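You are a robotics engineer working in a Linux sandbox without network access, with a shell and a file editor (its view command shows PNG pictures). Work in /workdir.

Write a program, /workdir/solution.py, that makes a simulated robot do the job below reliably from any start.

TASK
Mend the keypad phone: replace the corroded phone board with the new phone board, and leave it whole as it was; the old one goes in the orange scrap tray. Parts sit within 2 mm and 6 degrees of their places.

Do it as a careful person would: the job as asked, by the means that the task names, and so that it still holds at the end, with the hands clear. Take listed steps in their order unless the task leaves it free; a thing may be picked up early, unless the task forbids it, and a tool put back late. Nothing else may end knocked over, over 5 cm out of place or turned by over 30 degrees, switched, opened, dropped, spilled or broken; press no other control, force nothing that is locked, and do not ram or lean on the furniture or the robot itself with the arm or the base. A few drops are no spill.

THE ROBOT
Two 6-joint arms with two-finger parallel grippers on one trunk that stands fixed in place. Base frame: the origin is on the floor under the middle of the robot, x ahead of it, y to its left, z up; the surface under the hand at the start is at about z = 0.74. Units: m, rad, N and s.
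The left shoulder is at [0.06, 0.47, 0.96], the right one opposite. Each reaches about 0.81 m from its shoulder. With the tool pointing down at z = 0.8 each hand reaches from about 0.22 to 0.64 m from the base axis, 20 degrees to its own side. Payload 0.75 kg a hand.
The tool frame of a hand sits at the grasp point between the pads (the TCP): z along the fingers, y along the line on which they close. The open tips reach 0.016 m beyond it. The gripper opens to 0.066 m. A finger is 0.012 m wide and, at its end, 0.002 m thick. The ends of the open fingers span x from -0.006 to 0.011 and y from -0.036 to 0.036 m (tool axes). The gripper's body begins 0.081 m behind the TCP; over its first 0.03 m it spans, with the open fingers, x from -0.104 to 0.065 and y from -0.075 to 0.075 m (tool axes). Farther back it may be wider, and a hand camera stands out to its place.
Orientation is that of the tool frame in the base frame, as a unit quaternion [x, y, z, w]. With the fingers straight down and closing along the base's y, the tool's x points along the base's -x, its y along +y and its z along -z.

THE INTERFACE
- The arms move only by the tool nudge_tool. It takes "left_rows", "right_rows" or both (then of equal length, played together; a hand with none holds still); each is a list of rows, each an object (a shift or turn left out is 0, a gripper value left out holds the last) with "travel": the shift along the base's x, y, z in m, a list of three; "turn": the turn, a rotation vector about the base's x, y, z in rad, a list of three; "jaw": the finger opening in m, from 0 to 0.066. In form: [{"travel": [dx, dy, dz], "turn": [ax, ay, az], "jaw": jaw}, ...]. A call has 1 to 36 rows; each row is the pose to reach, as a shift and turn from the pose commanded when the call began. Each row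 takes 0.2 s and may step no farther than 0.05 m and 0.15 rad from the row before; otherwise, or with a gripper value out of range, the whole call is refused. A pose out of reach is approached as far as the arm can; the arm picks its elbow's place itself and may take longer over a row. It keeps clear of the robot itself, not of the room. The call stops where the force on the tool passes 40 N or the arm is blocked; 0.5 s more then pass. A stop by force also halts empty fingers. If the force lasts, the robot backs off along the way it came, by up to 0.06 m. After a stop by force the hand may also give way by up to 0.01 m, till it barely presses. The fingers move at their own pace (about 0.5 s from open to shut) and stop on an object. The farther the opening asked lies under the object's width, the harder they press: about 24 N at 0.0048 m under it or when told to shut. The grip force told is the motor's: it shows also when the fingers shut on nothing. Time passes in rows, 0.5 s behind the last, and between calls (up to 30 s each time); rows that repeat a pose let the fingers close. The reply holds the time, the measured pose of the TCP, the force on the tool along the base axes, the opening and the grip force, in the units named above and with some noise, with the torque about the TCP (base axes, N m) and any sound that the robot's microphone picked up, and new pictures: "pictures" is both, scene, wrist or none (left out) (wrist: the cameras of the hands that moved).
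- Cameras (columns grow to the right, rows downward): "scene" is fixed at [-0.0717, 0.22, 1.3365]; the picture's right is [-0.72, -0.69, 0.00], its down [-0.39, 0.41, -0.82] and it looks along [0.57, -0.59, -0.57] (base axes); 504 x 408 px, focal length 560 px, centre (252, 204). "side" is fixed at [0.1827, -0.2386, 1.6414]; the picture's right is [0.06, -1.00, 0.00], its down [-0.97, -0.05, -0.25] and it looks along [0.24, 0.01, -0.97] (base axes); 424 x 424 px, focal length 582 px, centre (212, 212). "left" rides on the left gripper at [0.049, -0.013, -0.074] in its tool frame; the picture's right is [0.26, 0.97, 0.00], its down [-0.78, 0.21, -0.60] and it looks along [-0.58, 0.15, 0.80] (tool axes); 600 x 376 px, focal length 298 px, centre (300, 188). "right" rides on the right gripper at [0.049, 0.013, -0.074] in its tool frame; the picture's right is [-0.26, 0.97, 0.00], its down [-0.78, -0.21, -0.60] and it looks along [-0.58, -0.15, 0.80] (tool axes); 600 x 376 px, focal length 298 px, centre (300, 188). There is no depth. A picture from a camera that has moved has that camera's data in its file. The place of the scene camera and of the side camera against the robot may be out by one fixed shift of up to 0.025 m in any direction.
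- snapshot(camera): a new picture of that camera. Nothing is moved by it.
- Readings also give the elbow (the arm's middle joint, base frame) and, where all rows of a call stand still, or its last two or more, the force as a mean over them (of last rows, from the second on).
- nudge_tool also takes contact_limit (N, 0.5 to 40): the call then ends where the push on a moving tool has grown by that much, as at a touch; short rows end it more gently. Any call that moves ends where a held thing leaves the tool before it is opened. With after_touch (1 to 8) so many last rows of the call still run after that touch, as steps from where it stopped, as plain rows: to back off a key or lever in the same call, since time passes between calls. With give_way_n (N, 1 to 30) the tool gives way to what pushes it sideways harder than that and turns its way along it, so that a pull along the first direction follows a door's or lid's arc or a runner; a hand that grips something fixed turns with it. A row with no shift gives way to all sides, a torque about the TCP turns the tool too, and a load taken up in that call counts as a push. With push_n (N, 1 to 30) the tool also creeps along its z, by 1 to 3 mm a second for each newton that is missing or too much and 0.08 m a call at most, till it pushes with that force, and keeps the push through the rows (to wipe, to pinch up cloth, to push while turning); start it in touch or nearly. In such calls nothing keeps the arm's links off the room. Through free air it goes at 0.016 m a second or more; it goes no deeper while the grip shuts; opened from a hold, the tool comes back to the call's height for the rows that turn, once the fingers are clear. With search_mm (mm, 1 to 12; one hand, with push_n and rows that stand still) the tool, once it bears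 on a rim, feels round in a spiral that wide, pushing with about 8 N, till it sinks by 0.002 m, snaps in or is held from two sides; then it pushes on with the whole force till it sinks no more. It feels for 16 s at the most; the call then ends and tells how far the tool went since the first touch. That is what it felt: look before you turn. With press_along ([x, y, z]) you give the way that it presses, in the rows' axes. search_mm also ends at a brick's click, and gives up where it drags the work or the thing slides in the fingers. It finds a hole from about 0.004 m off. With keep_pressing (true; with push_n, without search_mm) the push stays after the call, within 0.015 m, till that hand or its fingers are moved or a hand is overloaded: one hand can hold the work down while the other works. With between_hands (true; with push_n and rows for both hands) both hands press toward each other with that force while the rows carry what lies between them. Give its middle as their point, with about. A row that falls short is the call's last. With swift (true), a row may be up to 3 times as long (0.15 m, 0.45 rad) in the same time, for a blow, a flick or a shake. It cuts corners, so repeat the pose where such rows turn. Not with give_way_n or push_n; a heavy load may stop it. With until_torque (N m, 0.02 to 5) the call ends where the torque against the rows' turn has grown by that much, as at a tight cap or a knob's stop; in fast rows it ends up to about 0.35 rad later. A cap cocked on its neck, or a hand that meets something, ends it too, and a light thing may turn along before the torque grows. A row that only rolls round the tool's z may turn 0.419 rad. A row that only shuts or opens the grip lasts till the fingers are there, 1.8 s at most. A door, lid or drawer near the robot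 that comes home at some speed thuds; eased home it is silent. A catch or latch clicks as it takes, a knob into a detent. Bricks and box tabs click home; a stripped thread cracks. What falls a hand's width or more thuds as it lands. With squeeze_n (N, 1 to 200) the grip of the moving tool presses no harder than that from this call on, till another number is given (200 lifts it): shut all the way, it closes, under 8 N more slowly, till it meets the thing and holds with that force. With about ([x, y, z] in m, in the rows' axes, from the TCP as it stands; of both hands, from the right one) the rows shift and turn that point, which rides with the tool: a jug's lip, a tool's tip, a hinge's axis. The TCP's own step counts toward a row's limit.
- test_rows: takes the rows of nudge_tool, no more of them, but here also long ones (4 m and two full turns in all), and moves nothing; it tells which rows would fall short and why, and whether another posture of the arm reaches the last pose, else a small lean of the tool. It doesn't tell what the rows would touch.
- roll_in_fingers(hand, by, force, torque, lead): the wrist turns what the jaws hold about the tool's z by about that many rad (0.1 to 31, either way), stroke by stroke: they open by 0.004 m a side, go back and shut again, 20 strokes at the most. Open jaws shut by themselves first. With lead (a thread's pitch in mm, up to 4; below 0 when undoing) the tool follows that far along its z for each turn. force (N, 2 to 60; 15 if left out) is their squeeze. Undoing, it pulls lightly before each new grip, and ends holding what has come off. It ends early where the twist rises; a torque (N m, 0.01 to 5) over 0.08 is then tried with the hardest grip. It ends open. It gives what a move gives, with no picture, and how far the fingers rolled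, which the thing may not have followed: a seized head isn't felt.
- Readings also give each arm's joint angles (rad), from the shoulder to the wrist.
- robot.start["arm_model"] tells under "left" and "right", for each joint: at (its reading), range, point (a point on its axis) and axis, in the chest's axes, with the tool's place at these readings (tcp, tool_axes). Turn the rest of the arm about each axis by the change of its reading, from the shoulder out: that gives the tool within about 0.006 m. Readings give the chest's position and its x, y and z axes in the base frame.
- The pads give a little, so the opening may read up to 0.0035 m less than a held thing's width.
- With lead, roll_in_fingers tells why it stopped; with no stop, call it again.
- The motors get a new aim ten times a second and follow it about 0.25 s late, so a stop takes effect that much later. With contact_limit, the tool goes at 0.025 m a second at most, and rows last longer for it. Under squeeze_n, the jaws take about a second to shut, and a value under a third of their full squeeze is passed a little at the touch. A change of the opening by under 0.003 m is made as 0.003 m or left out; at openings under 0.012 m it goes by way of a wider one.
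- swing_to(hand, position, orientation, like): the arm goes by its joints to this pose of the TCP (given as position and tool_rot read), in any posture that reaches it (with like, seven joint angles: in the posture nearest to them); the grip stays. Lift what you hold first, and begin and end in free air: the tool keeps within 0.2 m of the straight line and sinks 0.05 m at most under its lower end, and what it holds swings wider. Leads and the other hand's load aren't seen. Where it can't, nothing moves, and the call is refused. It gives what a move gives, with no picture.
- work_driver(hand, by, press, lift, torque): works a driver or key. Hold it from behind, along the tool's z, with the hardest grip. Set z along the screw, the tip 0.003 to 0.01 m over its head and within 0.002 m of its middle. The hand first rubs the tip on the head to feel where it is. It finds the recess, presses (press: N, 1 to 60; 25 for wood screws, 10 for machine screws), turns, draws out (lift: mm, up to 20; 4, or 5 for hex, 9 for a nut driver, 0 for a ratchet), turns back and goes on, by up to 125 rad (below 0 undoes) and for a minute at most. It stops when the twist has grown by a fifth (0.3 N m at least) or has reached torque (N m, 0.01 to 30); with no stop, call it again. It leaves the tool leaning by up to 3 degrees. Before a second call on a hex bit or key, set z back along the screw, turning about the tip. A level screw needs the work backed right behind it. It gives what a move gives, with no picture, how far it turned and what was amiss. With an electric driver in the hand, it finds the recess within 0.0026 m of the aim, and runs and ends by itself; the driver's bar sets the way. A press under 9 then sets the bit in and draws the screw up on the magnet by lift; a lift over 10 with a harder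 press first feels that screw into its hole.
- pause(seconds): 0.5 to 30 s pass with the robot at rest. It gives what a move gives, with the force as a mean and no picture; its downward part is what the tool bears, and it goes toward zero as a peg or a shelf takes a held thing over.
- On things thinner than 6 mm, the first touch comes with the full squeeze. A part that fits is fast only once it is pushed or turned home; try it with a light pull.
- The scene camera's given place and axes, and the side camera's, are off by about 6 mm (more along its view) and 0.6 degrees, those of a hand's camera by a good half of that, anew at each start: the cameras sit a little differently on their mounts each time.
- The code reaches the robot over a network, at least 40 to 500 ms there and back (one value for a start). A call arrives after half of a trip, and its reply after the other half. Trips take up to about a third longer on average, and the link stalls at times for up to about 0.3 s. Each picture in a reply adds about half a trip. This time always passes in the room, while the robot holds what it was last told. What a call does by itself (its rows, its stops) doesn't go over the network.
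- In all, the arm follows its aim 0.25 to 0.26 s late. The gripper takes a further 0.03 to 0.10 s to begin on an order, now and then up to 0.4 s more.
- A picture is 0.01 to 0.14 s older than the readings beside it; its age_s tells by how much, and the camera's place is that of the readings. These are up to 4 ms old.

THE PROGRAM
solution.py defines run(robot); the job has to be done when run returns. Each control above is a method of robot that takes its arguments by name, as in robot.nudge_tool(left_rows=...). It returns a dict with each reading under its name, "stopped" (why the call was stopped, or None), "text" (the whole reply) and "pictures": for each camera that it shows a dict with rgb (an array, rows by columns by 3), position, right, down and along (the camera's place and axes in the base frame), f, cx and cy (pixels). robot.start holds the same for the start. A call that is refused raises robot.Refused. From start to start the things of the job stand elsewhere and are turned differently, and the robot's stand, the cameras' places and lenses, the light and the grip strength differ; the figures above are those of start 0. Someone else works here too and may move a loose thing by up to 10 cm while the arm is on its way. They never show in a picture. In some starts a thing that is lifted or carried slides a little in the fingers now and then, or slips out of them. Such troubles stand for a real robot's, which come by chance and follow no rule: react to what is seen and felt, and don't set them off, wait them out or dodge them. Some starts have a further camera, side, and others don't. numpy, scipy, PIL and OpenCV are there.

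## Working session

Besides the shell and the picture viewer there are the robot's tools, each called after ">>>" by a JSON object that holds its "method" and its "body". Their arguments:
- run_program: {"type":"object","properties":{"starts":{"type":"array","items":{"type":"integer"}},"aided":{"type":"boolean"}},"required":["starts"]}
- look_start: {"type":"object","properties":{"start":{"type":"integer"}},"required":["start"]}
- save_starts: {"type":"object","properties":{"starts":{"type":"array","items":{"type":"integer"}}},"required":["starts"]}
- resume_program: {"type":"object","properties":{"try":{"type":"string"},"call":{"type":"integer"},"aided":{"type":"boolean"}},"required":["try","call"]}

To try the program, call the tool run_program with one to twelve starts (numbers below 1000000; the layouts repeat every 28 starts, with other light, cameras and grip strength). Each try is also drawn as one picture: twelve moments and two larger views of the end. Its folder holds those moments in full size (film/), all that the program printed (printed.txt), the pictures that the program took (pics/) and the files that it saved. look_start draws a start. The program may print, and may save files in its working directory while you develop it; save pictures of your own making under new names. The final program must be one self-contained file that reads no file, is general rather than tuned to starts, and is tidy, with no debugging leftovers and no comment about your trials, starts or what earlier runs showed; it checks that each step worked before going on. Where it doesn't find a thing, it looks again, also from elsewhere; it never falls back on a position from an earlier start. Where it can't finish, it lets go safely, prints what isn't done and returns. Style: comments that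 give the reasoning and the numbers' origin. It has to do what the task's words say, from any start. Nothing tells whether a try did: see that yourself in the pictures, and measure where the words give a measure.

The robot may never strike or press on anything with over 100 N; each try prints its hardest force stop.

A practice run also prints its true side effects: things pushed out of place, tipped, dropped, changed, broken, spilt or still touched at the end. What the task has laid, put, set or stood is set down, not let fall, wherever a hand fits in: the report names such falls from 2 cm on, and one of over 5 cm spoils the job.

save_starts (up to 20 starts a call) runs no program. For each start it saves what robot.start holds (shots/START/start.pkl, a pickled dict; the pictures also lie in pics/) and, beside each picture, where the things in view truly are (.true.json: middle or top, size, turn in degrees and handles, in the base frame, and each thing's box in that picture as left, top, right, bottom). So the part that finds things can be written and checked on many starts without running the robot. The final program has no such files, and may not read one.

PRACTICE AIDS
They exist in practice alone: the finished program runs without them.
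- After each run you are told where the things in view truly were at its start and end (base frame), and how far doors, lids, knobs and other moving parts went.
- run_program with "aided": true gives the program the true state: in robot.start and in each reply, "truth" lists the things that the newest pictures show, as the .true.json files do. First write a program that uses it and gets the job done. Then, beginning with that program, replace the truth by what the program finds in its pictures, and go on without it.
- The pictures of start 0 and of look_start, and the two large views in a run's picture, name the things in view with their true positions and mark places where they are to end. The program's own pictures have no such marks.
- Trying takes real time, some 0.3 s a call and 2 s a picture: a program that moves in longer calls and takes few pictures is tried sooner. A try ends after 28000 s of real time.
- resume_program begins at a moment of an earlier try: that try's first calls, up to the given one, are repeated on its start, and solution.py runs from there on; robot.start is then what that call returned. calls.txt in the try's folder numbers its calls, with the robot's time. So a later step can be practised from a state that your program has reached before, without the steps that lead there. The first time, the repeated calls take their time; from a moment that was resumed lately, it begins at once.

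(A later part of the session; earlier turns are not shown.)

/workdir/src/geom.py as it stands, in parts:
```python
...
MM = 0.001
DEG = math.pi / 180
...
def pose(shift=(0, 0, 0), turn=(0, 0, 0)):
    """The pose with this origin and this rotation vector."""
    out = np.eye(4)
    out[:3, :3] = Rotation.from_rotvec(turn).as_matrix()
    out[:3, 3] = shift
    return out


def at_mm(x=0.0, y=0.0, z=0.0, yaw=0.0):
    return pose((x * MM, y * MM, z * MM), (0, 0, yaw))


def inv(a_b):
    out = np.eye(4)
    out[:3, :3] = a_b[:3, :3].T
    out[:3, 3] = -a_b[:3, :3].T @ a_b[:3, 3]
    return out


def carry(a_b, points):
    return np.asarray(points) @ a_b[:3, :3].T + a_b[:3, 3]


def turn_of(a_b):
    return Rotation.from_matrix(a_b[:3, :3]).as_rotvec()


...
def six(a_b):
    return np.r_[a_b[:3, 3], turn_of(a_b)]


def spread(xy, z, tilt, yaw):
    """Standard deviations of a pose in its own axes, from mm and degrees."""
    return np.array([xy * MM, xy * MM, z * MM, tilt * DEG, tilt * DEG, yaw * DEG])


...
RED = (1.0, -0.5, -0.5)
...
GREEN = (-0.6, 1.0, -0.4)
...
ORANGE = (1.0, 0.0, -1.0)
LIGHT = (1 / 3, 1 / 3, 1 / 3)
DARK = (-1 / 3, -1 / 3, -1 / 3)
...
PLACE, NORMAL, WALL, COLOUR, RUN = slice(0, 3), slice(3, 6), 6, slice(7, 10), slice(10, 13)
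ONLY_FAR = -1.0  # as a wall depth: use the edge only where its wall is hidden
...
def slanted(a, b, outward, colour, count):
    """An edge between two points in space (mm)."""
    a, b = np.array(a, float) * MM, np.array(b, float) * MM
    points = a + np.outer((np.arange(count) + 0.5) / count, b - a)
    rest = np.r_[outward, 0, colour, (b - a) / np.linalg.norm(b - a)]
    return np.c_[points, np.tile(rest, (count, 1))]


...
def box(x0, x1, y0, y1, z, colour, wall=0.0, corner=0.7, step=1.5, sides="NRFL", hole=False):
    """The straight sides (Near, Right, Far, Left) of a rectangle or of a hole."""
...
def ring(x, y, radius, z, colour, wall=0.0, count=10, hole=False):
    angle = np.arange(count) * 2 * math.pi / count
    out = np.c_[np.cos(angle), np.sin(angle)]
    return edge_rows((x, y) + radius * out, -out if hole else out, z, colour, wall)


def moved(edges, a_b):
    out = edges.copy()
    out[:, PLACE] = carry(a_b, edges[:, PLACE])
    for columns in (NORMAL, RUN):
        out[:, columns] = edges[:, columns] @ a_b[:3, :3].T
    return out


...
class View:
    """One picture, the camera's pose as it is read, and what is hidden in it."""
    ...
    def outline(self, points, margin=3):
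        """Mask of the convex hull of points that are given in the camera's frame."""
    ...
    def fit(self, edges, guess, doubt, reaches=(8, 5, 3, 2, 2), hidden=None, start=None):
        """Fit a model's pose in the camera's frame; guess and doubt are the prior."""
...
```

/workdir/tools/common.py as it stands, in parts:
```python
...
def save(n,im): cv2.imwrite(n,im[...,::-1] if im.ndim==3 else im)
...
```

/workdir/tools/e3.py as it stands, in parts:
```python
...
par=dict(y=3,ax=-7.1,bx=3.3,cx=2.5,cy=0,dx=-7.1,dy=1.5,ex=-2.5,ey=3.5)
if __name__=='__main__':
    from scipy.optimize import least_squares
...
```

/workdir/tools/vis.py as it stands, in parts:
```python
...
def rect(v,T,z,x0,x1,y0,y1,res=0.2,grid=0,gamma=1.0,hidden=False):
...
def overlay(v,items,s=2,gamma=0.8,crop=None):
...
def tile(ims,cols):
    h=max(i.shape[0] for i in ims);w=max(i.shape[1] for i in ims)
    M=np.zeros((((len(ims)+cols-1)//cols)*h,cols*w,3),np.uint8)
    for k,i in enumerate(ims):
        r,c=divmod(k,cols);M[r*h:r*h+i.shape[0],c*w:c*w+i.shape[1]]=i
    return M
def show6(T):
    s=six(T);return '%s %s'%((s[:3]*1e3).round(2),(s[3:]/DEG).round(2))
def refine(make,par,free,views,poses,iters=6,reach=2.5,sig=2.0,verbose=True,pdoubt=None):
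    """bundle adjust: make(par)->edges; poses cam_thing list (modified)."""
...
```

```bash
cd /workdir
cat > src/arm.py <<'E'


# ---------------------------------------------------------------- the arm
# The hand frame has its origin between the ends of the fingers. With the
# fingers down its axes are the base's: x ahead, y along the jaws, z up.
TOOL_HAND = pose((0.0035, 0, 0.016), (0, math.pi, 0))
OPEN = 0.066
JOINTS = [0, 1, 3, 4, 5, 6]  # the third of the seven readings is no real joint

# Friction holds each joint until its aim is this far away (rad), and each new
# aim scatters by the second amount; both come from stepping single joints.
STICTION = np.array([3.0, 12.5, 6.5, 4.0, 4.5, 4.0]) * 1e-3
SCATTER = np.array([1.6, 2.2, 2.2, 3.2, 3.2, 3.2]) * 1e-3


def gap(a, b):
    """Shift and turn, in the base's axes, that lead from pose a to pose b."""
    return np.r_[b[:3, 3] - a[:3, 3], turn_of(b @ inv(a))]


def shifted(a, step):
    """Pose a after a shift (and turn) in the base's axes."""
    out = a.copy()
    out[:3, 3] += step[:3]
    if len(step) == 6:
        out[:3, :3] = Rotation.from_rotvec(step[3:]).as_matrix() @ a[:3, :3]
    return out


def raised(a, height):
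    return shifted(a, (0, 0, height))


class Arm:
    """The right arm, driven so that the fingers come to rest where they are sent."""

    def __init__(self, robot):
        self.robot = robot
        self.reply = robot.start
        model, chest = robot.start["arm_model"]["right"], robot.start["chest position"]
        self.zero = np.array(model["at"])[JOINTS]
        self.points = np.array(model["point"])[JOINTS] + chest
        self.axes = np.array(model["axis"])[JOINTS]
        axes = Rotation.from_matrix(np.array(model["tool_axes"]).T)
        self.zero_hand = pose(np.add(model["tcp"], chest), axes.as_rotvec()) @ TOOL_HAND
        # The joint angles at which the present command would leave no friction.
        self.aim = self.joints()
        # The turn from the hand's attitude as read to its true one.
        self.lean = np.eye(3)

    def joints(self):
        return np.array(self.reply["right_joint angles"])[JOINTS]

    def read(self):
        turn = Rotation.from_quat(self.reply["right_tool_rot"]).as_rotvec()
        return pose(self.reply["right_position"], turn) @ TOOL_HAND

    def hand(self):
        out = self.read()
        out[:3, :3] = self.lean @ out[:3, :3]
        return out

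    def width(self):
        return self.reply["right_width"]

    def force(self):
        return np.array(self.reply.get("right_mean force", self.reply["right_ft_force"]))

    def forward(self, joints):
        """The hand's pose at these joint angles, and its Jacobian."""
        chain, axes, points = np.eye(4), [], []
        for point, axis, angle in zip(self.points, self.axes, joints - self.zero):
            axes.append(chain[:3, :3] @ axis)
            points.append(carry(chain, point))
            chain = chain @ pose(point, axis * angle) @ pose(-point)
        hand = chain @ self.zero_hand
        return hand, np.r_[np.cross(axes, hand[:3, 3] - np.array(points)).T, np.array(axes).T]

    def inverse(self, goal, joints):
        for _ in range(3):
            hand, jacobian = self.forward(joints)
            joints = joints + np.linalg.solve(jacobian, gap(hand, goal))
        return joints

    def send(self, aims, jaw=None, picture=False, touching=False, **options):
        """Play these joint aims as rows, and update the estimate of the aim."""
        before, first = self.joints(), self.aim
        hand_tool = inv(TOOL_HAND)
        origin = self.forward(first)[0] @ hand_tool
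        rows = []
        for aim in aims:
            step = gap(origin, self.forward(aim)[0] @ hand_tool)
            rows.append({"travel": step[:3].tolist(), "turn": step[3:].tolist()})
            if jaw is not None:
                rows[-1]["jaw"] = float(np.clip(jaw, 0, OPEN))
        self.reply = self.robot.nudge_tool(
            right_rows=rows, pictures="wrist" if picture else "none", **options)
        now = self.joints()
        if self.reply["stopped"]:
            self.aim = now
        elif touching:
            self.aim = aims[-1]
        else:
            # A joint that moved trails its aim by its stiction; one that stood
            # still has its aim nearer than that. A long move changes the sag,
            # so there the reading is trusted fully.
            slack, went = aims[-1] - now, now - before
            told = np.where(abs(went) > 0.0025, np.sign(went) * STICTION,
                            slack.clip(-0.6 * STICTION, 0.6 * STICTION))
            trust = np.where(abs(went) > 0.05, 0.9, 0.55)
            self.aim = aims[-1] + trust * (told - slack)
        return self.reply["stopped"]

    def path(self, goal, pace):
        """Joint aims along a straight line, each leading its joint by the stiction."""
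        step = gap(self.hand(), goal)
        joints = self.joints()
        begin = self.forward(joints)[0]
        count = math.ceil(max(np.linalg.norm(step[:3]) / pace, np.linalg.norm(step[3:]) / 0.08, 1))
        count = min(count, 32)
        aims = []
        for k in range(1, count + 1):
            last, joints = joints, self.inverse(shifted(begin, step * k / count), joints)
            aims.append(joints + STICTION * ((joints - last) * count / SCATTER / 2).clip(-1, 1))
        return aims

    def move(self, goal, pace=0.025, **options):
        aims = self.path(goal, pace)
        return self.send(aims + aims[-1:] * 2, **options)

    def settle(self, goal, xy=0.5 * MM, z=1.5 * MM, turn=0.6 * DEG, tries=12):
        """Creep up to a pose, moving only those joints that are worth their scatter."""
        allowed = np.array([xy, xy, z, turn, turn, turn])
        for _ in range(tries):
            error = gap(self.hand(), goal) / allowed
            if np.all(abs(error) <= 1):
                return True
            joints = self.joints()
            jacobian = self.forward(joints)[1] / allowed[:, None]
            risk = np.sum((0.6 * SCATTER * jacobian) ** 2, 0)
            best = (math.inf, None)
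            for code in range(1, 64):
                used = (code >> np.arange(6)) & 1 == 1
                step = np.zeros(6)
                step[used] = np.linalg.lstsq(jacobian[:, used], error, rcond=None)[0]
                cost = np.sum((error - jacobian @ step) ** 2) + risk[used].sum()
                best = min(best, (cost, step), key=lambda pair: pair[0])
            step = best[1]
            self.send([joints + step + np.sign(step) * (STICTION - 0.7 * SCATTER)] * 2)
        return bool(np.all(abs(gap(self.hand(), goal)) <= allowed))

    def jaws(self, opening, **options):
        return self.send([self.aim] * 6, jaw=opening, touching=True, **options)
E
cat > src/models0.py <<'E'

HAND_CAM = pose((-0.04516, 0.01296, 0.0906), (2.0492, 1.5777, 0.5222))
def finger_edges(width):
    edges = []
    for side in (1, -1):
        y = side * width / MM / 2
        far, up_far = np.array([4.75, y, 0]), np.array([3.43, side * 0.91, 10])
        near, up_near = np.array([-5.07, y + side * 2.07, 0]), np.array([-2.1, side * 4.1, 10])
        edges += [slanted((-3.75, y, 0), (3.75, y, 0), (0, -side, -1), DARK, 10),
                  slanted(far + 0.1 * up_far, far + 2 * up_far, (1, 0, -0.3), DARK, 20),
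                  slanted(near + 0.1 * up_near, near + 2 * up_near, (-1, 0, -0.3), DARK, 20)]
    return np.vstack(edges)
def finger_corners(width, side):
    y = width / MM / 2
    corners = np.array([(-4.75, y, 0), (4.75, y, 0), (-5.07, y + 2.1, 0), (4.75, y + 2.1, 0),
                        (-16.6, y + 24.6, 55), (23.6, y + 5, 55), (-16.6, y + 3, 55), (23.6, y + 60, 55), (-16.6, y + 60, 62)])
    return corners * (MM, side * MM, MM)
COVER = np.vstack([box(-59.46,59.46,-25.82,25.82,45.75,RED,ONLY_FAR,corner=9),
      box(7.41,40.7,-16.25,16.25,46.6,RED,ONLY_FAR,hole=True,corner=1.5),
      box(-51.32,-10.32,-18.43,18.43,46.6,RED,ONLY_FAR,hole=True,corner=1.5)])
E
cat > dev_base.py <<'E'

import pickle
class Rec:
    def __init__(s,robot): s.r=robot;s.start=robot.start;s.Refused=robot.Refused;s.log=[]
    def __getattr__(s,n):
        def f(*a,**k):
            r=getattr(s.r,n)(*a,**k);s.log.append((n,k,r));return r
        return f
OUT=open('out.txt','w')
def say(*a): print(*a,file=OUT,flush=True)
np.set_printoptions(suppress=True,linewidth=200,precision=2)
def s6(T):
    s=six(T);return '%s %s'%((s[:3]*1e3).round(1),(s[3:]/DEG).round(1))
class Dev:
    def __init__(s,robot):
        s.robot=Rec(robot);s.arm=Arm(s.robot);s.hand_cam=HAND_CAM;s.shots=[]
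    def look(s,tag=''):
        r=s.robot.snapshot(camera='right');v=View(r['pictures']['right'])
        for side in (1,-1): v.hidden|=v.outline(carry(inv(s.hand_cam),finger_corners(s.arm.width(),side)))
        s.shots.append(dict(tag=tag,pic=r['pictures']['right'],hand=s.arm.hand(),read=s.arm.read(),w=s.arm.width(),hand_cam=s.hand_cam,call=len(s.robot.log),truth=r.get('truth')))
        return v
    def calib(s):
        v=s.look('calib');v.hidden[:]=0
        f=v.fit(finger_edges(s.arm.width()),inv(HAND_CAM),spread(3,3.5,.25,.25),reaches=(25,16,10,6,3,2,2))
        s.hand_cam=inv(f.pose);say('calib',f.hits,s6(HAND_CAM@f.pose))
    def see(s,edges,guess,tag,reaches=(20,14,10,6,4,3,2,2),doubt=spread(8,8,3,3)):
        v=s.look(tag);C=s.arm.hand()@s.hand_cam
        f=v.fit(edges,inv(C)@guess,doubt,reaches=reaches)
        T=C@f.pose;up=T[:3,2];s.arm.lean=Rotation.from_rotvec(np.cross(up,(0,0,1))).as_matrix()@s.arm.lean
        T=s.arm.hand()@s.hand_cam@f.pose
        say(tag,f.hits,round(f.share,2),s6(T),'hand in thing',s6(inv(T)@s.arm.hand()));s.shots[-1]['T']=f.pose
        return T
    def note(s,tag,T=np.eye(4)):
        r=s.arm.reply
        say(len(s.robot.log),tag,s6(inv(T)@s.arm.hand()),'F',s.arm.force(),'w',r['right_width'],r['right_grasp_force'],r['stopped'],[l for l in r['text'].split('\n') if not l.startswith(('left','right','chest','clock'))])
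    def dump(s):
        pickle.dump(s.shots,open('shots.pkl','wb'))
        pickle.dump([(n,k,{a:b for a,b in r.items() if a!='pictures'}) for n,k,r in s.robot.log],open('log.pkl','wb'))
E
cat > dev_x1.py <<'E'
def run(robot):
    d=Dev(robot);a=d.arm
    try:
        d.robot.nudge_tool(left_rows=[{'travel':[-0.01*k,0.025*k,0.006*k]} for k in range(1,9)],pictures='none')
        a.move(pose((0.35,-0.33,0.88)));d.calib()
        a.move(pose((0.38,-0.245,0.87)));a.move(pose((0.38,-0.245,0.87)))
        P=d.see(COVER,pose((0.445,-0.24,0.745)),'phone')
        a.move(P@at_mm(0,0,70));P=d.see(COVER,P,'phone')
        a.move(P@at_mm(0,0,55));P=d.see(COVER,P,'phone')
        say(a.settle(P@at_mm(0,0,52)));d.note('hover',P)
        a.move(P@at_mm(0,0,40),pace=.004);say(a.settle(P@at_mm(0,0,39),z=.001));d.note('down',P)
        P=d.see(COVER,P,'phone')
        a.jaws(0);d.note('grip',P);d.look('grip')
        for k in range(14):
            T=a.forward(a.aim)[0];a.send([a.inverse(raised(T,.003),a.aim)]*3,touching=True);d.note('pull',P)
            if k%3==2:d.look('pull')
        a.move(P@at_mm(0,0,90));d.note('up',P);d.look('up')
        a.move(P@at_mm(-15,-180,70));d.look('rest')
        a.move(P@at_mm(-15,-180,30));a.settle(P@at_mm(-15,-180,28));d.look('rest');d.note('over',P)
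        for k in range(12):
            T=a.forward(a.aim)[0];a.send([a.inverse(raised(T,-.002),a.aim)]*3,touching=True);d.note('lower',P)
            if a.force()[2]>4:break
        d.look('rest');a.jaws(OPEN);d.look('open');a.move(raised(a.hand(),.06));d.look('left')
        E=lambda a,b,c:pose((0,0,0),Rotation.from_euler('xyz',[a,b,c],degrees=True).as_rotvec())
        for p,R in [((-40,0,70),E(0,0,0)),((0,0,58),E(0,0,0)),((35,0,55),E(0,0,0)),((-10,0,65),E(0,20,0)),((-40,0,60),E(0,-20,0)),((-20,10,60),E(0,0,-70)),((25,10,60),E(0,0,-70)),((0,-20,65),E(0,0,70))]:
            a.move(raised(a.hand(),.01));a.move(P@at_mm(*p)@R);d.look('open phone')
    finally: d.dump()
E
cat src/geom.py src/arm.py src/models0.py dev_base.py dev_x1.py > solution.py
```

```text
(no output)
```

>>> {"method": "run_program", "body": {"starts": [0], "aided": true}}

```text
start 0: the program ran to its end; ended at 104 s after 84 calls; force stops 0; side effects: none; picture: runs/006_start0/film.png
truly, at the start (base frame, m): new phone board middle [0.441, -0.15, 0.755], turned -89.0 degrees; small phone screen middle [0.467, -0.245, 0.782], turned -90.0 degrees; black keypad middle [0.418, -0.245, 0.783], turned -90.0 degrees; red front cover middle [0.445, -0.245, 0.78], turned -90.0 degrees; scrap top [0.445, -0.05, 0.744], turned -90.0 degrees; woofer middle [0.315, 0.105, 0.756], turned -90.0 degrees; woofer middle [0.405, 0.105, 0.756], turned -90.0 degrees; orange scrap tray middle [0.445, -0.05, 0.751], turned -90.0 degrees; tweeter middle [0.49, 0.105, 0.752], turned -90.0 degrees; blue board rest middle [0.44, -0.15, 0.746], turned -89.0 degrees; grey front panel middle [0.405, 0.197, 0.748], turned -90.0 degrees; grey parts rest middle [0.43, -0.35, 0.746], turned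 -90.0 degrees; phone holder middle [0.445, -0.245, 0.762], turned -90.0 degrees; green parts rest middle [0.43, -0.425, 0.746], turned -90.0 degrees; phone leaflet middle [0.625, -0.274, 0.887], turned -88.0 degrees; brown speaker cabinet middle [0.405, 0.3, 0.771], turned -90.0 degrees
truly, at the end (base frame, m): new phone board middle [0.441, -0.15, 0.755], turned -89.0 degrees; small phone screen middle [0.466, -0.246, 0.782], turned -90.0 degrees; earpiece middle [0.495, -0.245, 0.782], turned -87.0 degrees; black keypad middle [0.418, -0.246, 0.783], turned -90.0 degrees; red front cover middle [0.438, -0.422, 0.758], turned -90.0 degrees; corroded phone board middle [0.446, -0.246, 0.779], turned -90.0 degrees; scrap top [0.445, -0.05, 0.744], turned -90.0 degrees; phone holder middle [0.445, -0.245, 0.762], turned -90.0 degrees; grey parts rest middle [0.43, -0.35, 0.746], turned -90.0 degrees; blue board rest middle [0.44, -0.15, 0.746], turned -89.0 degrees; phone leaflet middle [0.625, -0.274, 0.887], turned -88.0 degrees; green parts rest middle [0.43, -0.425, 0.746], turned -90.0 degrees; orange scrap tray middle [0.445, -0.05, 0.751], turned -90.0 degrees; woofer middle [0.315, 0.105, 0.756], turned -90.0 degrees; grey front panel middle [0.405, 0.197, 0.748], turned -90.0 degrees; brown speaker cabinet middle [0.405, 0.3, 0.771], turned -90.0 degrees
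```

```bash
cd /workdir; cat $(ls -d runs/* | tail -1)/out.txt
```

```text
calib 95 [-2.3  0.1  7.3] [ 0.1  0.1 -0.2]
phone 220 1.0 [ 444.3 -239.   740.6] [ 0.  -0.   2.5] hand in thing [-64.4  -3.1 129.8] [-0.9  0.7 -2.3]
phone 179 1.0 [ 444.3 -242.   740.1] [-0.  -0.   2.5] hand in thing [-0.6  1.6 68.6] [ 0.6  0.5 -0.3]
phone 177 1.0 [ 444.1 -242.   740. ] [ 0.  -0.   2.5] hand in thing [-0.4  0.4 54.7] [ 0.  -0.1  0.1]
True
11 hover [-0.  -0.2 52.3] [-0.2 -0.1  0.2] F [-1.6 -1.1  0.1] w 0.066 0.0 None []
True
17 down [ 0.4 -0.4 39.8] [-0.3 -0.1  0.1] F [-1.7  0.2  1.1] w 0.066 0.0 None []
phone 171 1.0 [ 444.3 -241.7  740.2] [ 0.  -0.   2.6] hand in thing [ 0.2 -0.6 39.6] [-0.5 -0.   0.1]
19 grip [ 0.2 -0.3 39.6] [-0.7 -0.1  0.1] F [-0.57 -0.48  2.56] w 0.051 24.0 None []
21 pull [ 0.2 -0.3 39.6] [-0.7 -0.1  0.1] F [-0.44 -0.29  2.26] w 0.051 24.6 None []
22 pull [ 0.1 -0.3 39.7] [-0.7 -0.   0.1] F [ 2.04  1.02 -2.56] w 0.051 23.9 None []
23 pull [-0.9 -1.1 39.7] [-0.8  0.2  0.2] F [ 3.4   1.93 -3.51] w 0.051 24.0 None ['heard: pop']
25 pull [-0.9 -0.9 41.7] [-0.8  0.3  0.1] F [ 3.95  2.3  -2.34] w 0.051 24.3 None []
26 pull [-2.3 -2.6 43.6] [-1.3  1.   0.2] F [ 2.42  0.9  -1.99] w 0.051 23.9 None []
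27 pull [-2.3 -3.1 44.6] [-1.3  1.   0.2] F [ 2.9   0.82 -2.69] w 0.051 24.2 None []
29 pull [-2.5 -3.4 47.8] [-1.3  1.2  0.1] F [ 2.7   1.17 -2.69] w 0.051 23.5 None []
30 pull [-2.6 -3.5 50.7] [-1.3  1.2  0.1] F [ 2.68  1.06 -2.8 ] w 0.051 24.0 None []
31 pull [-2.5 -3.5 53.6] [-1.3  1.2  0.1] F [ 1.87  1.14 -2.28] w 0.051 24.0 None []
33 pull [-2.8 -3.5 56.5] [-1.3  1.2  0.1] F [ 1.86  1.01 -1.86] w 0.051 23.8 None []
34 pull [-2.9 -3.6 59. ] [-1.5  1.4  0.1] F [ 0.81  0.18 -2.18] w 0.051 23.7 None []
35 pull [-3.1 -3.6 61.6] [-1.5  1.4  0.2] F [ 0.13  0.67 -1.92] w 0.051 23.7 None []
37 pull [-3.7 -3.9 64.7] [-1.5  1.5  0.2] F [ 0.17  0.02 -2.12] w 0.051 24.1 None []
38 pull [-3.6 -3.8 68. ] [-1.5  1.5  0.2] F [ 0.09 -0.2  -1.84] w 0.051 23.9 None []
39 up [ 1.1  2.5 88. ] [0.1 0.2 0.1] F [ 0.5   0.36 -1.66] w 0.051 24.4 None []
46 over [ -14.9 -179.7   28.7] [ 0.  -0.2  0.1] F [ 1.3 -0.2 -0.9] w 0.051 24.1 None []
47 lower [ -15.2 -179.7   28.6] [ 0.  -0.2  0.1] F [1.09 0.   0.02] w 0.051 23.9 None []
48 lower [ -14.2 -179.7   28.6] [ 0.  -0.6  0.1] F [0.97 0.09 0.33] w 0.051 24.3 None []
49 lower [ -13.5 -179.6   27.2] [ 0.  -0.8  0.1] F [0.67 0.29 0.92] w 0.051 23.9 None []
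50 lower [ -14.  -179.6   25.1] [ 0.  -0.7  0.2] F [-0.23 -0.1   1.07] w 0.051 24.5 None []
51 lower [ -13.8 -179.8   24.1] [ 0.  -0.8  0.2] F [0.14 0.28 0.89] w 0.051 24.0 None []
52 lower [ -13.8 -179.7   21.9] [ 0.  -0.7  0.2] F [-0.06 -0.03  1.1 ] w 0.051 24.3 None []
53 lower [ -14.  -179.8   20. ] [ 0.  -0.7  0.2] F [0.41 0.04 1.  ] w 0.051 23.7 None []
54 lower [ -14.2 -179.8   18. ] [ 0.  -0.7  0.2] F [ 0.42 -0.25  1.62] w 0.051 23.7 None []
55 lower [ -13.6 -179.7   17.2] [ 0.  -0.8  0.2] F [-0.95 -0.34  5.47] w 0.051 23.9 None []
```

```bash
cd /workdir; cat > tools/sh.py <<'E'
from vis import *
import glob
def load(run):
    d=glob.glob(f'/workdir/runs/{run}*')[0]
    return pickle.load(open(d+'/shots.pkl','rb'))
if __name__=='__main__':
    S=load(sys.argv[1])
    if len(sys.argv)==2: print([(i,s['tag'],s['call']) for i,s in enumerate(S)])
    else:
        ims=[]
        for i in sys.argv[4:]:
            im=S[int(i)]['pic']['rgb'];sc=float(sys.argv[3]);im=cv2.resize((255*(im/255)**.8).astype(np.uint8),None,fx=sc,fy=sc,interpolation=cv2.INTER_CUBIC if sc>1 else cv2.INTER_AREA)
            cv2.putText(im,'%s %s'%(i,S[int(i)]['tag']),(3,14),0,.5,(255,255,0));ims.append(im)
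        save('/workdir/view/a.png',tile(ims,int(sys.argv[2])))
E
python3 tools/sh.py 006; python3 tools/sh.py 006 3 1 5 9 13 16 17 18 19 21 22; python3 -c "
import pickle
for t in pickle.load(open('runs/006_start0/shots.pkl','rb'))[17]['truth'][:7]: print(t)"
```

```text
[(0, 'calib', 3), (1, 'phone', 6), (2, 'phone', 8), (3, 'phone', 10), (4, 'phone', 18), (5, 'grip', 20), (6, 'pull', 24), (7, 'pull', 28), (8, 'pull', 32), (9, 'pull', 36), (10, 'up', 40), (11, 'rest', 42), (12, 'rest', 46), (13, 'rest', 56), (14, 'open', 58), (15, 'left', 60), (16, 'open phone', 63), (17, 'open phone', 66), (18, 'open phone', 69), (19, 'open phone', 72), (20, 'open phone', 75), (21, 'open phone', 78), (22, 'open phone', 81), (23, 'open phone', 84)]
{'name': 'new phone board', 'centre': [0.441, -0.15, 0.755], 'size': [0.043, 0.11, 0.005], 'yaw': -89.0, 'tilt': 0, 'foot_top_z': [0.752, 0.757]}
{'name': 'small phone screen', 'centre': [0.466, -0.246, 0.782], 'size': [0.038, 0.042, 0.005], 'yaw': -90.0, 'tilt': 0, 'foot_top_z': [0.779, 0.784]}
{'name': 'earpiece', 'centre': [0.495, -0.245, 0.782], 'size': [0.016, 0.008, 0.005], 'yaw': -87.0, 'tilt': 0, 'foot_top_z': [0.779, 0.784]}
{'name': 'black keypad', 'centre': [0.418, -0.246, 0.783], 'size': [0.043, 0.052, 0.007], 'yaw': -90.0, 'tilt': 0, 'foot_top_z': [0.779, 0.787]}
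{'name': 'red front cover', 'centre': [0.438, -0.422, 0.758], 'size': [0.052, 0.119, 0.012], 'yaw': -90.0, 'tilt': 0, 'foot_top_z': [0.752, 0.764]}
{'name': 'corroded phone board', 'centre': [0.446, -0.246, 0.779], 'size': [0.043, 0.11, 0.005], 'yaw': -90.0, 'tilt': 0, 'foot_top_z': [0.776, 0.781]}
{'name': 'scrap', 'top': [0.445, -0.05, 0.744], 'size': [0.069, 0.144], 'yaw': -90.0}
```

View /workdir/view/a.png

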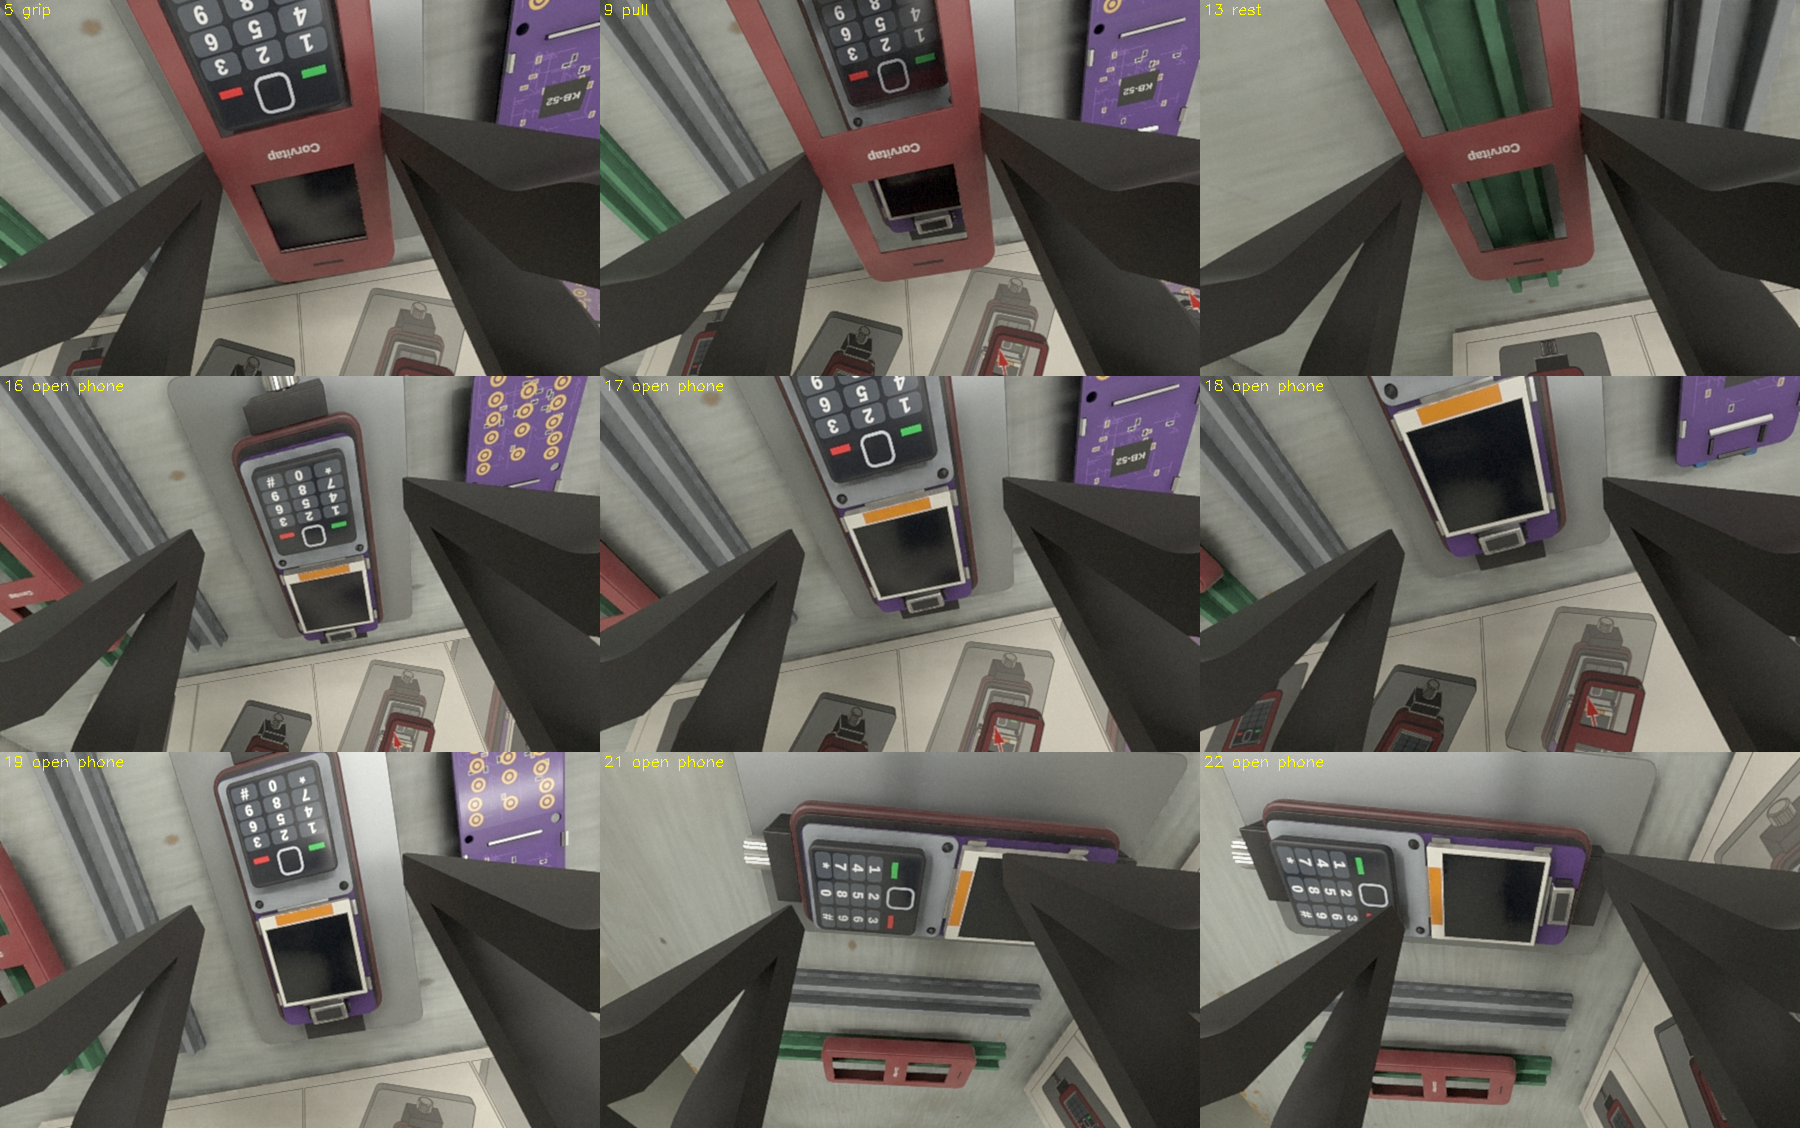

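```bash
cd /workdir
cat > tools/e7.py <<'E'
from sh import *
S=load('006')
P=S[4]['hand']@S[4]['hand_cam']@S[4]['T']
KEYS=np.vstack([box(-22.8,-20.6,7.84,13.93,46.9,GREEN,step=.8,corner=.5),box(-22.8,-20.6,-13.93,-7.84,46.9,RED,step=.8,corner=.5)])
ims=[]
for i,z,x0,x1 in ((19,40.5,-70,10),(19,46.9,-70,10),(18,44,-10,70),(22,44,-10,70)):
    s=S[i];v=View(s['pic']);T=inv(s['hand']@s['hand_cam'])@P
    if i!=18:
        f=v.fit(KEYS,T,spread(2,.3,.1,.3));print(f.hits,show6(inv(T)@f.pose));T=f.pose
    ims.append(rect(v,T,z,x0,x1,-30,30,0.12,5,.7))
save('view/a.png',tile(ims,4))
E
python3 tools/e7.py
```

```text
32 [-0.61 -0.58 -0.02] [ 0.   -0.   -0.09]
32 [-0.61 -0.58 -0.02] [ 0.   -0.   -0.09]
21 [ 0.24 -1.18  0.  ] [ 0.    0.   -0.02]
```

View /workdir/view/a.png

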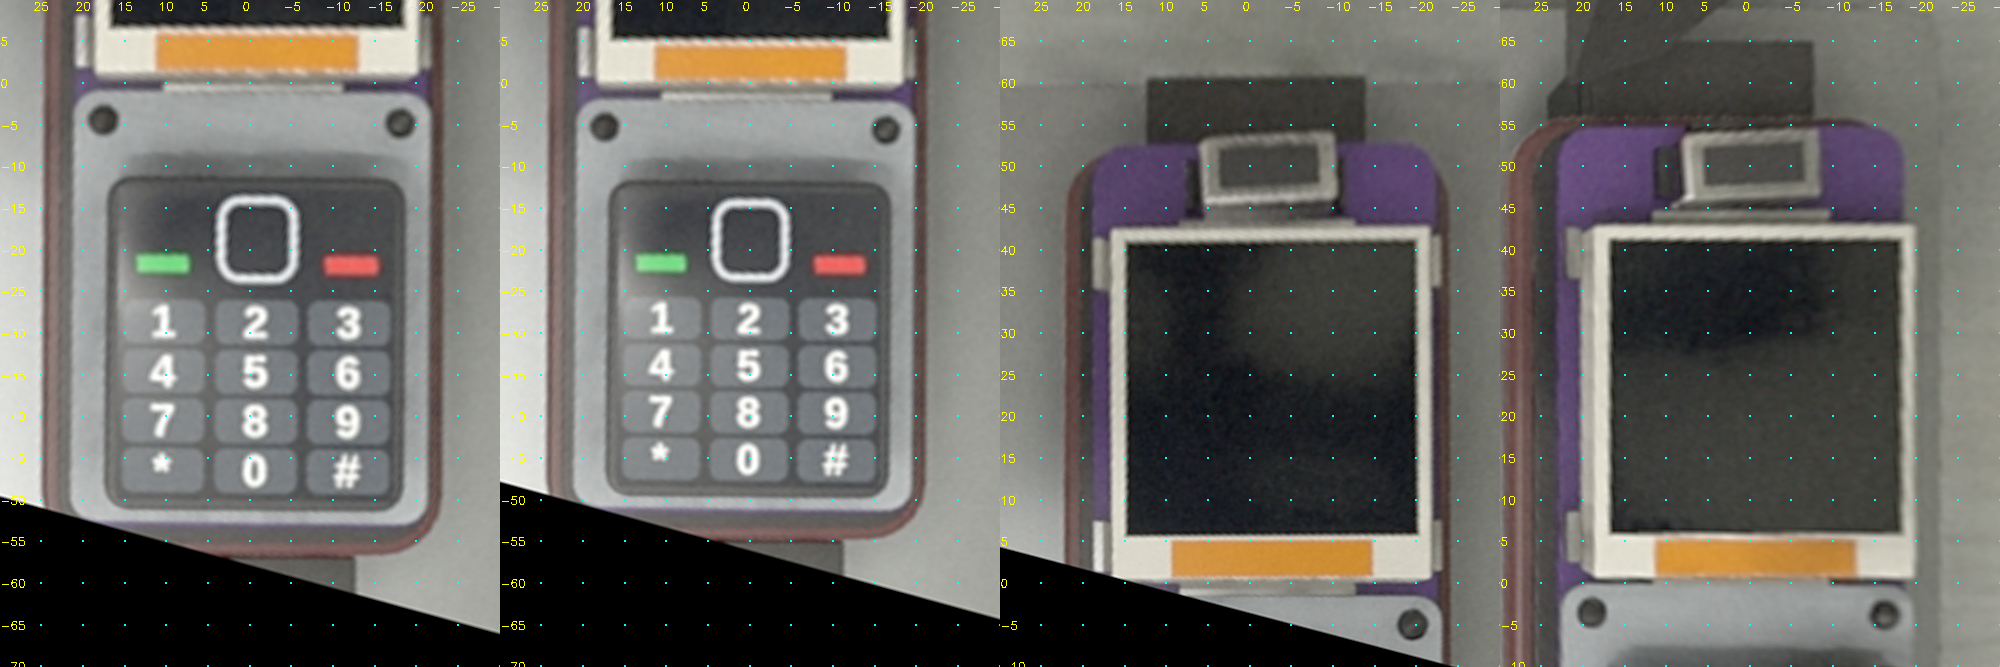

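```bash
cd /workdir; cat > tools/e8.py <<'E'
from sh import *
exec(open('src/models0.py').read())
S=load('006')
P=S[4]['hand']@S[4]['hand_cam']@S[4]['T']
def view(s):
    v=View(s['pic'])
    for side in (1,-1): v.hidden|=v.outline(carry(inv(s['hand_cam']),finger_corners(s['w'],side)))
    return v
def keypad(p):
    z=p['kz']
    E=[box(p['g0'],p['g1'],p['gy0'],p['gy1'],z,GREEN,step=.8,corner=.5),box(p['g0'],p['g1'],-p['gy1'],-p['gy0'],z,RED,step=.8,corner=.5),
       box(p['rc']-p['ro'],p['rc']+p['ro'],-p['rw'],p['rw'],z,LIGHT,corner=2.7,step=1),
       box(p['b0'],p['b1'],-p['bw'],p['bw'],p['bz'],DARK,wall=p['bz']-p['mz'],corner=3),
       box(p['m0'],p['m1'],-p['mw'],p['mw'],p['mz'],LIGHT,wall=ONLY_FAR,corner=4,step=2.5)]
    for r in range(4):
        for c in (-1,0,1):
            x=p['p0']-r*p['pr'];y=c*p['pc'];E.append(box(x-p['pl'],x+p['pl'],y-p['pw'],y+p['pw'],z,LIGHT,corner=1.5,step=3))
    for s in (1,-1):E.append(ring(p['hx'],s*p['hy'],p['hr'],p['mz'],DARK))
    return np.vstack(E)
def screen(p):
    z=p['sz']
    return np.vstack([box(-p['sl'],p['sl'],-p['sw'],p['sw'],z,LIGHT,wall=ONLY_FAR,corner=1.5),
      box(p['d0'],p['d1'],-p['dw'],p['dw'],z+p['dz'],DARK,corner=1),box(p['o0'],p['o1'],-p['ow'],p['ow'],z,ORANGE,step=1,sides='NRL')])
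def ear(p):
    return np.vstack([box(-p['el'],p['el'],-p['ew'],p['ew'],p['ez'],LIGHT,wall=ONLY_FAR,step=.8,corner=1.2),box(-p['il'],p['il'],-p['iw'],p['iw'],p['ez'],DARK,step=.8)])
def make(p):
    return np.vstack([moved(keypad(p),at_mm(-27)),moved(screen(p),at_mm(p['sx'],p['sy'],0,p['sa']*DEG)),moved(ear(p),at_mm(p['ex'],p['ey'],0,p['ea']*DEG))])
par=dict(kz=46.9,g0=4.2,g1=6.4,gy0=7.84,gy1=13.93,rc=8.3,ro=5,rw=4.7,b0=-22.8,b1=15.6,bw=17.2,bz=46.5,mz=40.5,m0=-26,m1=26,mw=21.3,p0=-1.3,pr=5.7,pc=10.6,pl=2.4,pw=4.6,hx=22.5,hy=17.8,hr=1.8,
 sx=22,sy=0,sa=0,sz=44,sl=21,sw=19,d0=-16,d1=19.3,dw=17.3,dz=0,o0=-20.7,o1=-16.6,ow=11.9,ex=50.3,ey=0,ea=3,el=4,ew=8,ez=44,il=2.6,iw=6)
if __name__=='__main__':
    V=[view(S[i]) for i in range(16,24)];T=[]
    for v,s in zip(V,S[16:]):
        f=v.fit(make(par),inv(s['hand']@s['hand_cam'])@P,spread(3,2,1,1),reaches=(10,7,5,3,2,2));T.append(f.pose);print(f.hits,round(f.share,2),show6(s['hand']@s['hand_cam']@f.pose))
    par=refine(make,par,[k for k in par if k not in('kz','g0','gy1','o1','sw')]+['gy1'],V,T,iters=10,reach=2)
    for s,t in zip(S[16:],T):print(show6(s['hand']@s['hand_cam']@t))
    save('view/a.png',tile([overlay(V[k],[(make(par),T[k])],2,crop=(180,0,480,300)) for k in (0,3,6)],3))
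    pickle.dump((par,T),open('/tmp/e8.pkl','wb'))
E
python3 tools/e8.py
```

```text
509 0.93 [ 442.91 -240.77  740.99] [-0.34  0.19  2.42]
449 0.97 [ 443.28 -243.09  741.17] [-0.63  0.45  2.38]
261 0.96 [ 443.31 -244.35  741.29] [-0.06  0.75  2.83]
554 0.99 [ 443.27 -243.01  739.28] [-0.43  0.52  1.93]
294 0.54 [ 440.89 -238.54  741.3 ] [1.12 0.47 5.36]
337 0.86 [ 444.06 -240.11  740.77] [ 0.22 -0.17  2.32]
415 0.88 [ 444.85 -243.75  740.42] [-0.73 -0.54  2.44]
433 0.94 [ 443.54 -243.79  740.01] [-0.27  0.13  2.58]
rms px 0.28 g1=6.24(0.06) gy0=7.85(0.08) rc=8.09(0.07) ro=5.02(0.05) rw=4.68(0.05) b0=-23.12(0.09) b1=15.36(0.07) bw=17.25(0.05) bz=46.39(0.09) mz=41.34(0.10) m0=-25.80(0.12) m1=25.77(0.10) mw=21.46(0.06) p0=-1.37(0.06) pr=5.72(0.03) pc=10.64(0.04) pl=2.43(0.03) pw=4.71(0.03) hx=22.47(0.08) hy=17.95(0.06) hr=1.86(0.04) sx=21.79(0.11) sy=0.05(0.06) sa=0.37(0.10) sz=44.76(0.11) sl=20.98(0.07) d0=-15.80(0.08) d1=19.33(0.09) dw=17.31(0.04) dz=0.04(0.08) o0=-20.76(0.08) ow=11.83(0.06) ex=49.68(0.19) ey=0.40(0.10) ea=2.90(0.57) el=4.19(0.08) ew=7.86(0.10) ez=45.03(0.19) il=2.74(0.05) iw=5.96(0.06) gy1=13.86(0.09)
[ 442.92 -240.61  740.39] [-0.07  0.47  2.37]
[ 443.44 -242.82  740.42] [-0.18  0.52  2.34]
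[ 443.79 -244.61  740.24] [-0.6   0.39  2.31]
[ 443.26 -242.48  738.79] [0.34 0.67 1.89]
[ 440.13 -238.19  741.12] [1.79 1.1  5.41]
[ 443.78 -240.17  740.22] [0.24 0.39 2.45]
[ 444.61 -243.08  740.27] [-0.05  0.04  2.31]
[ 443.34 -244.2   739.78] [-0.63  0.59  2.36]
```

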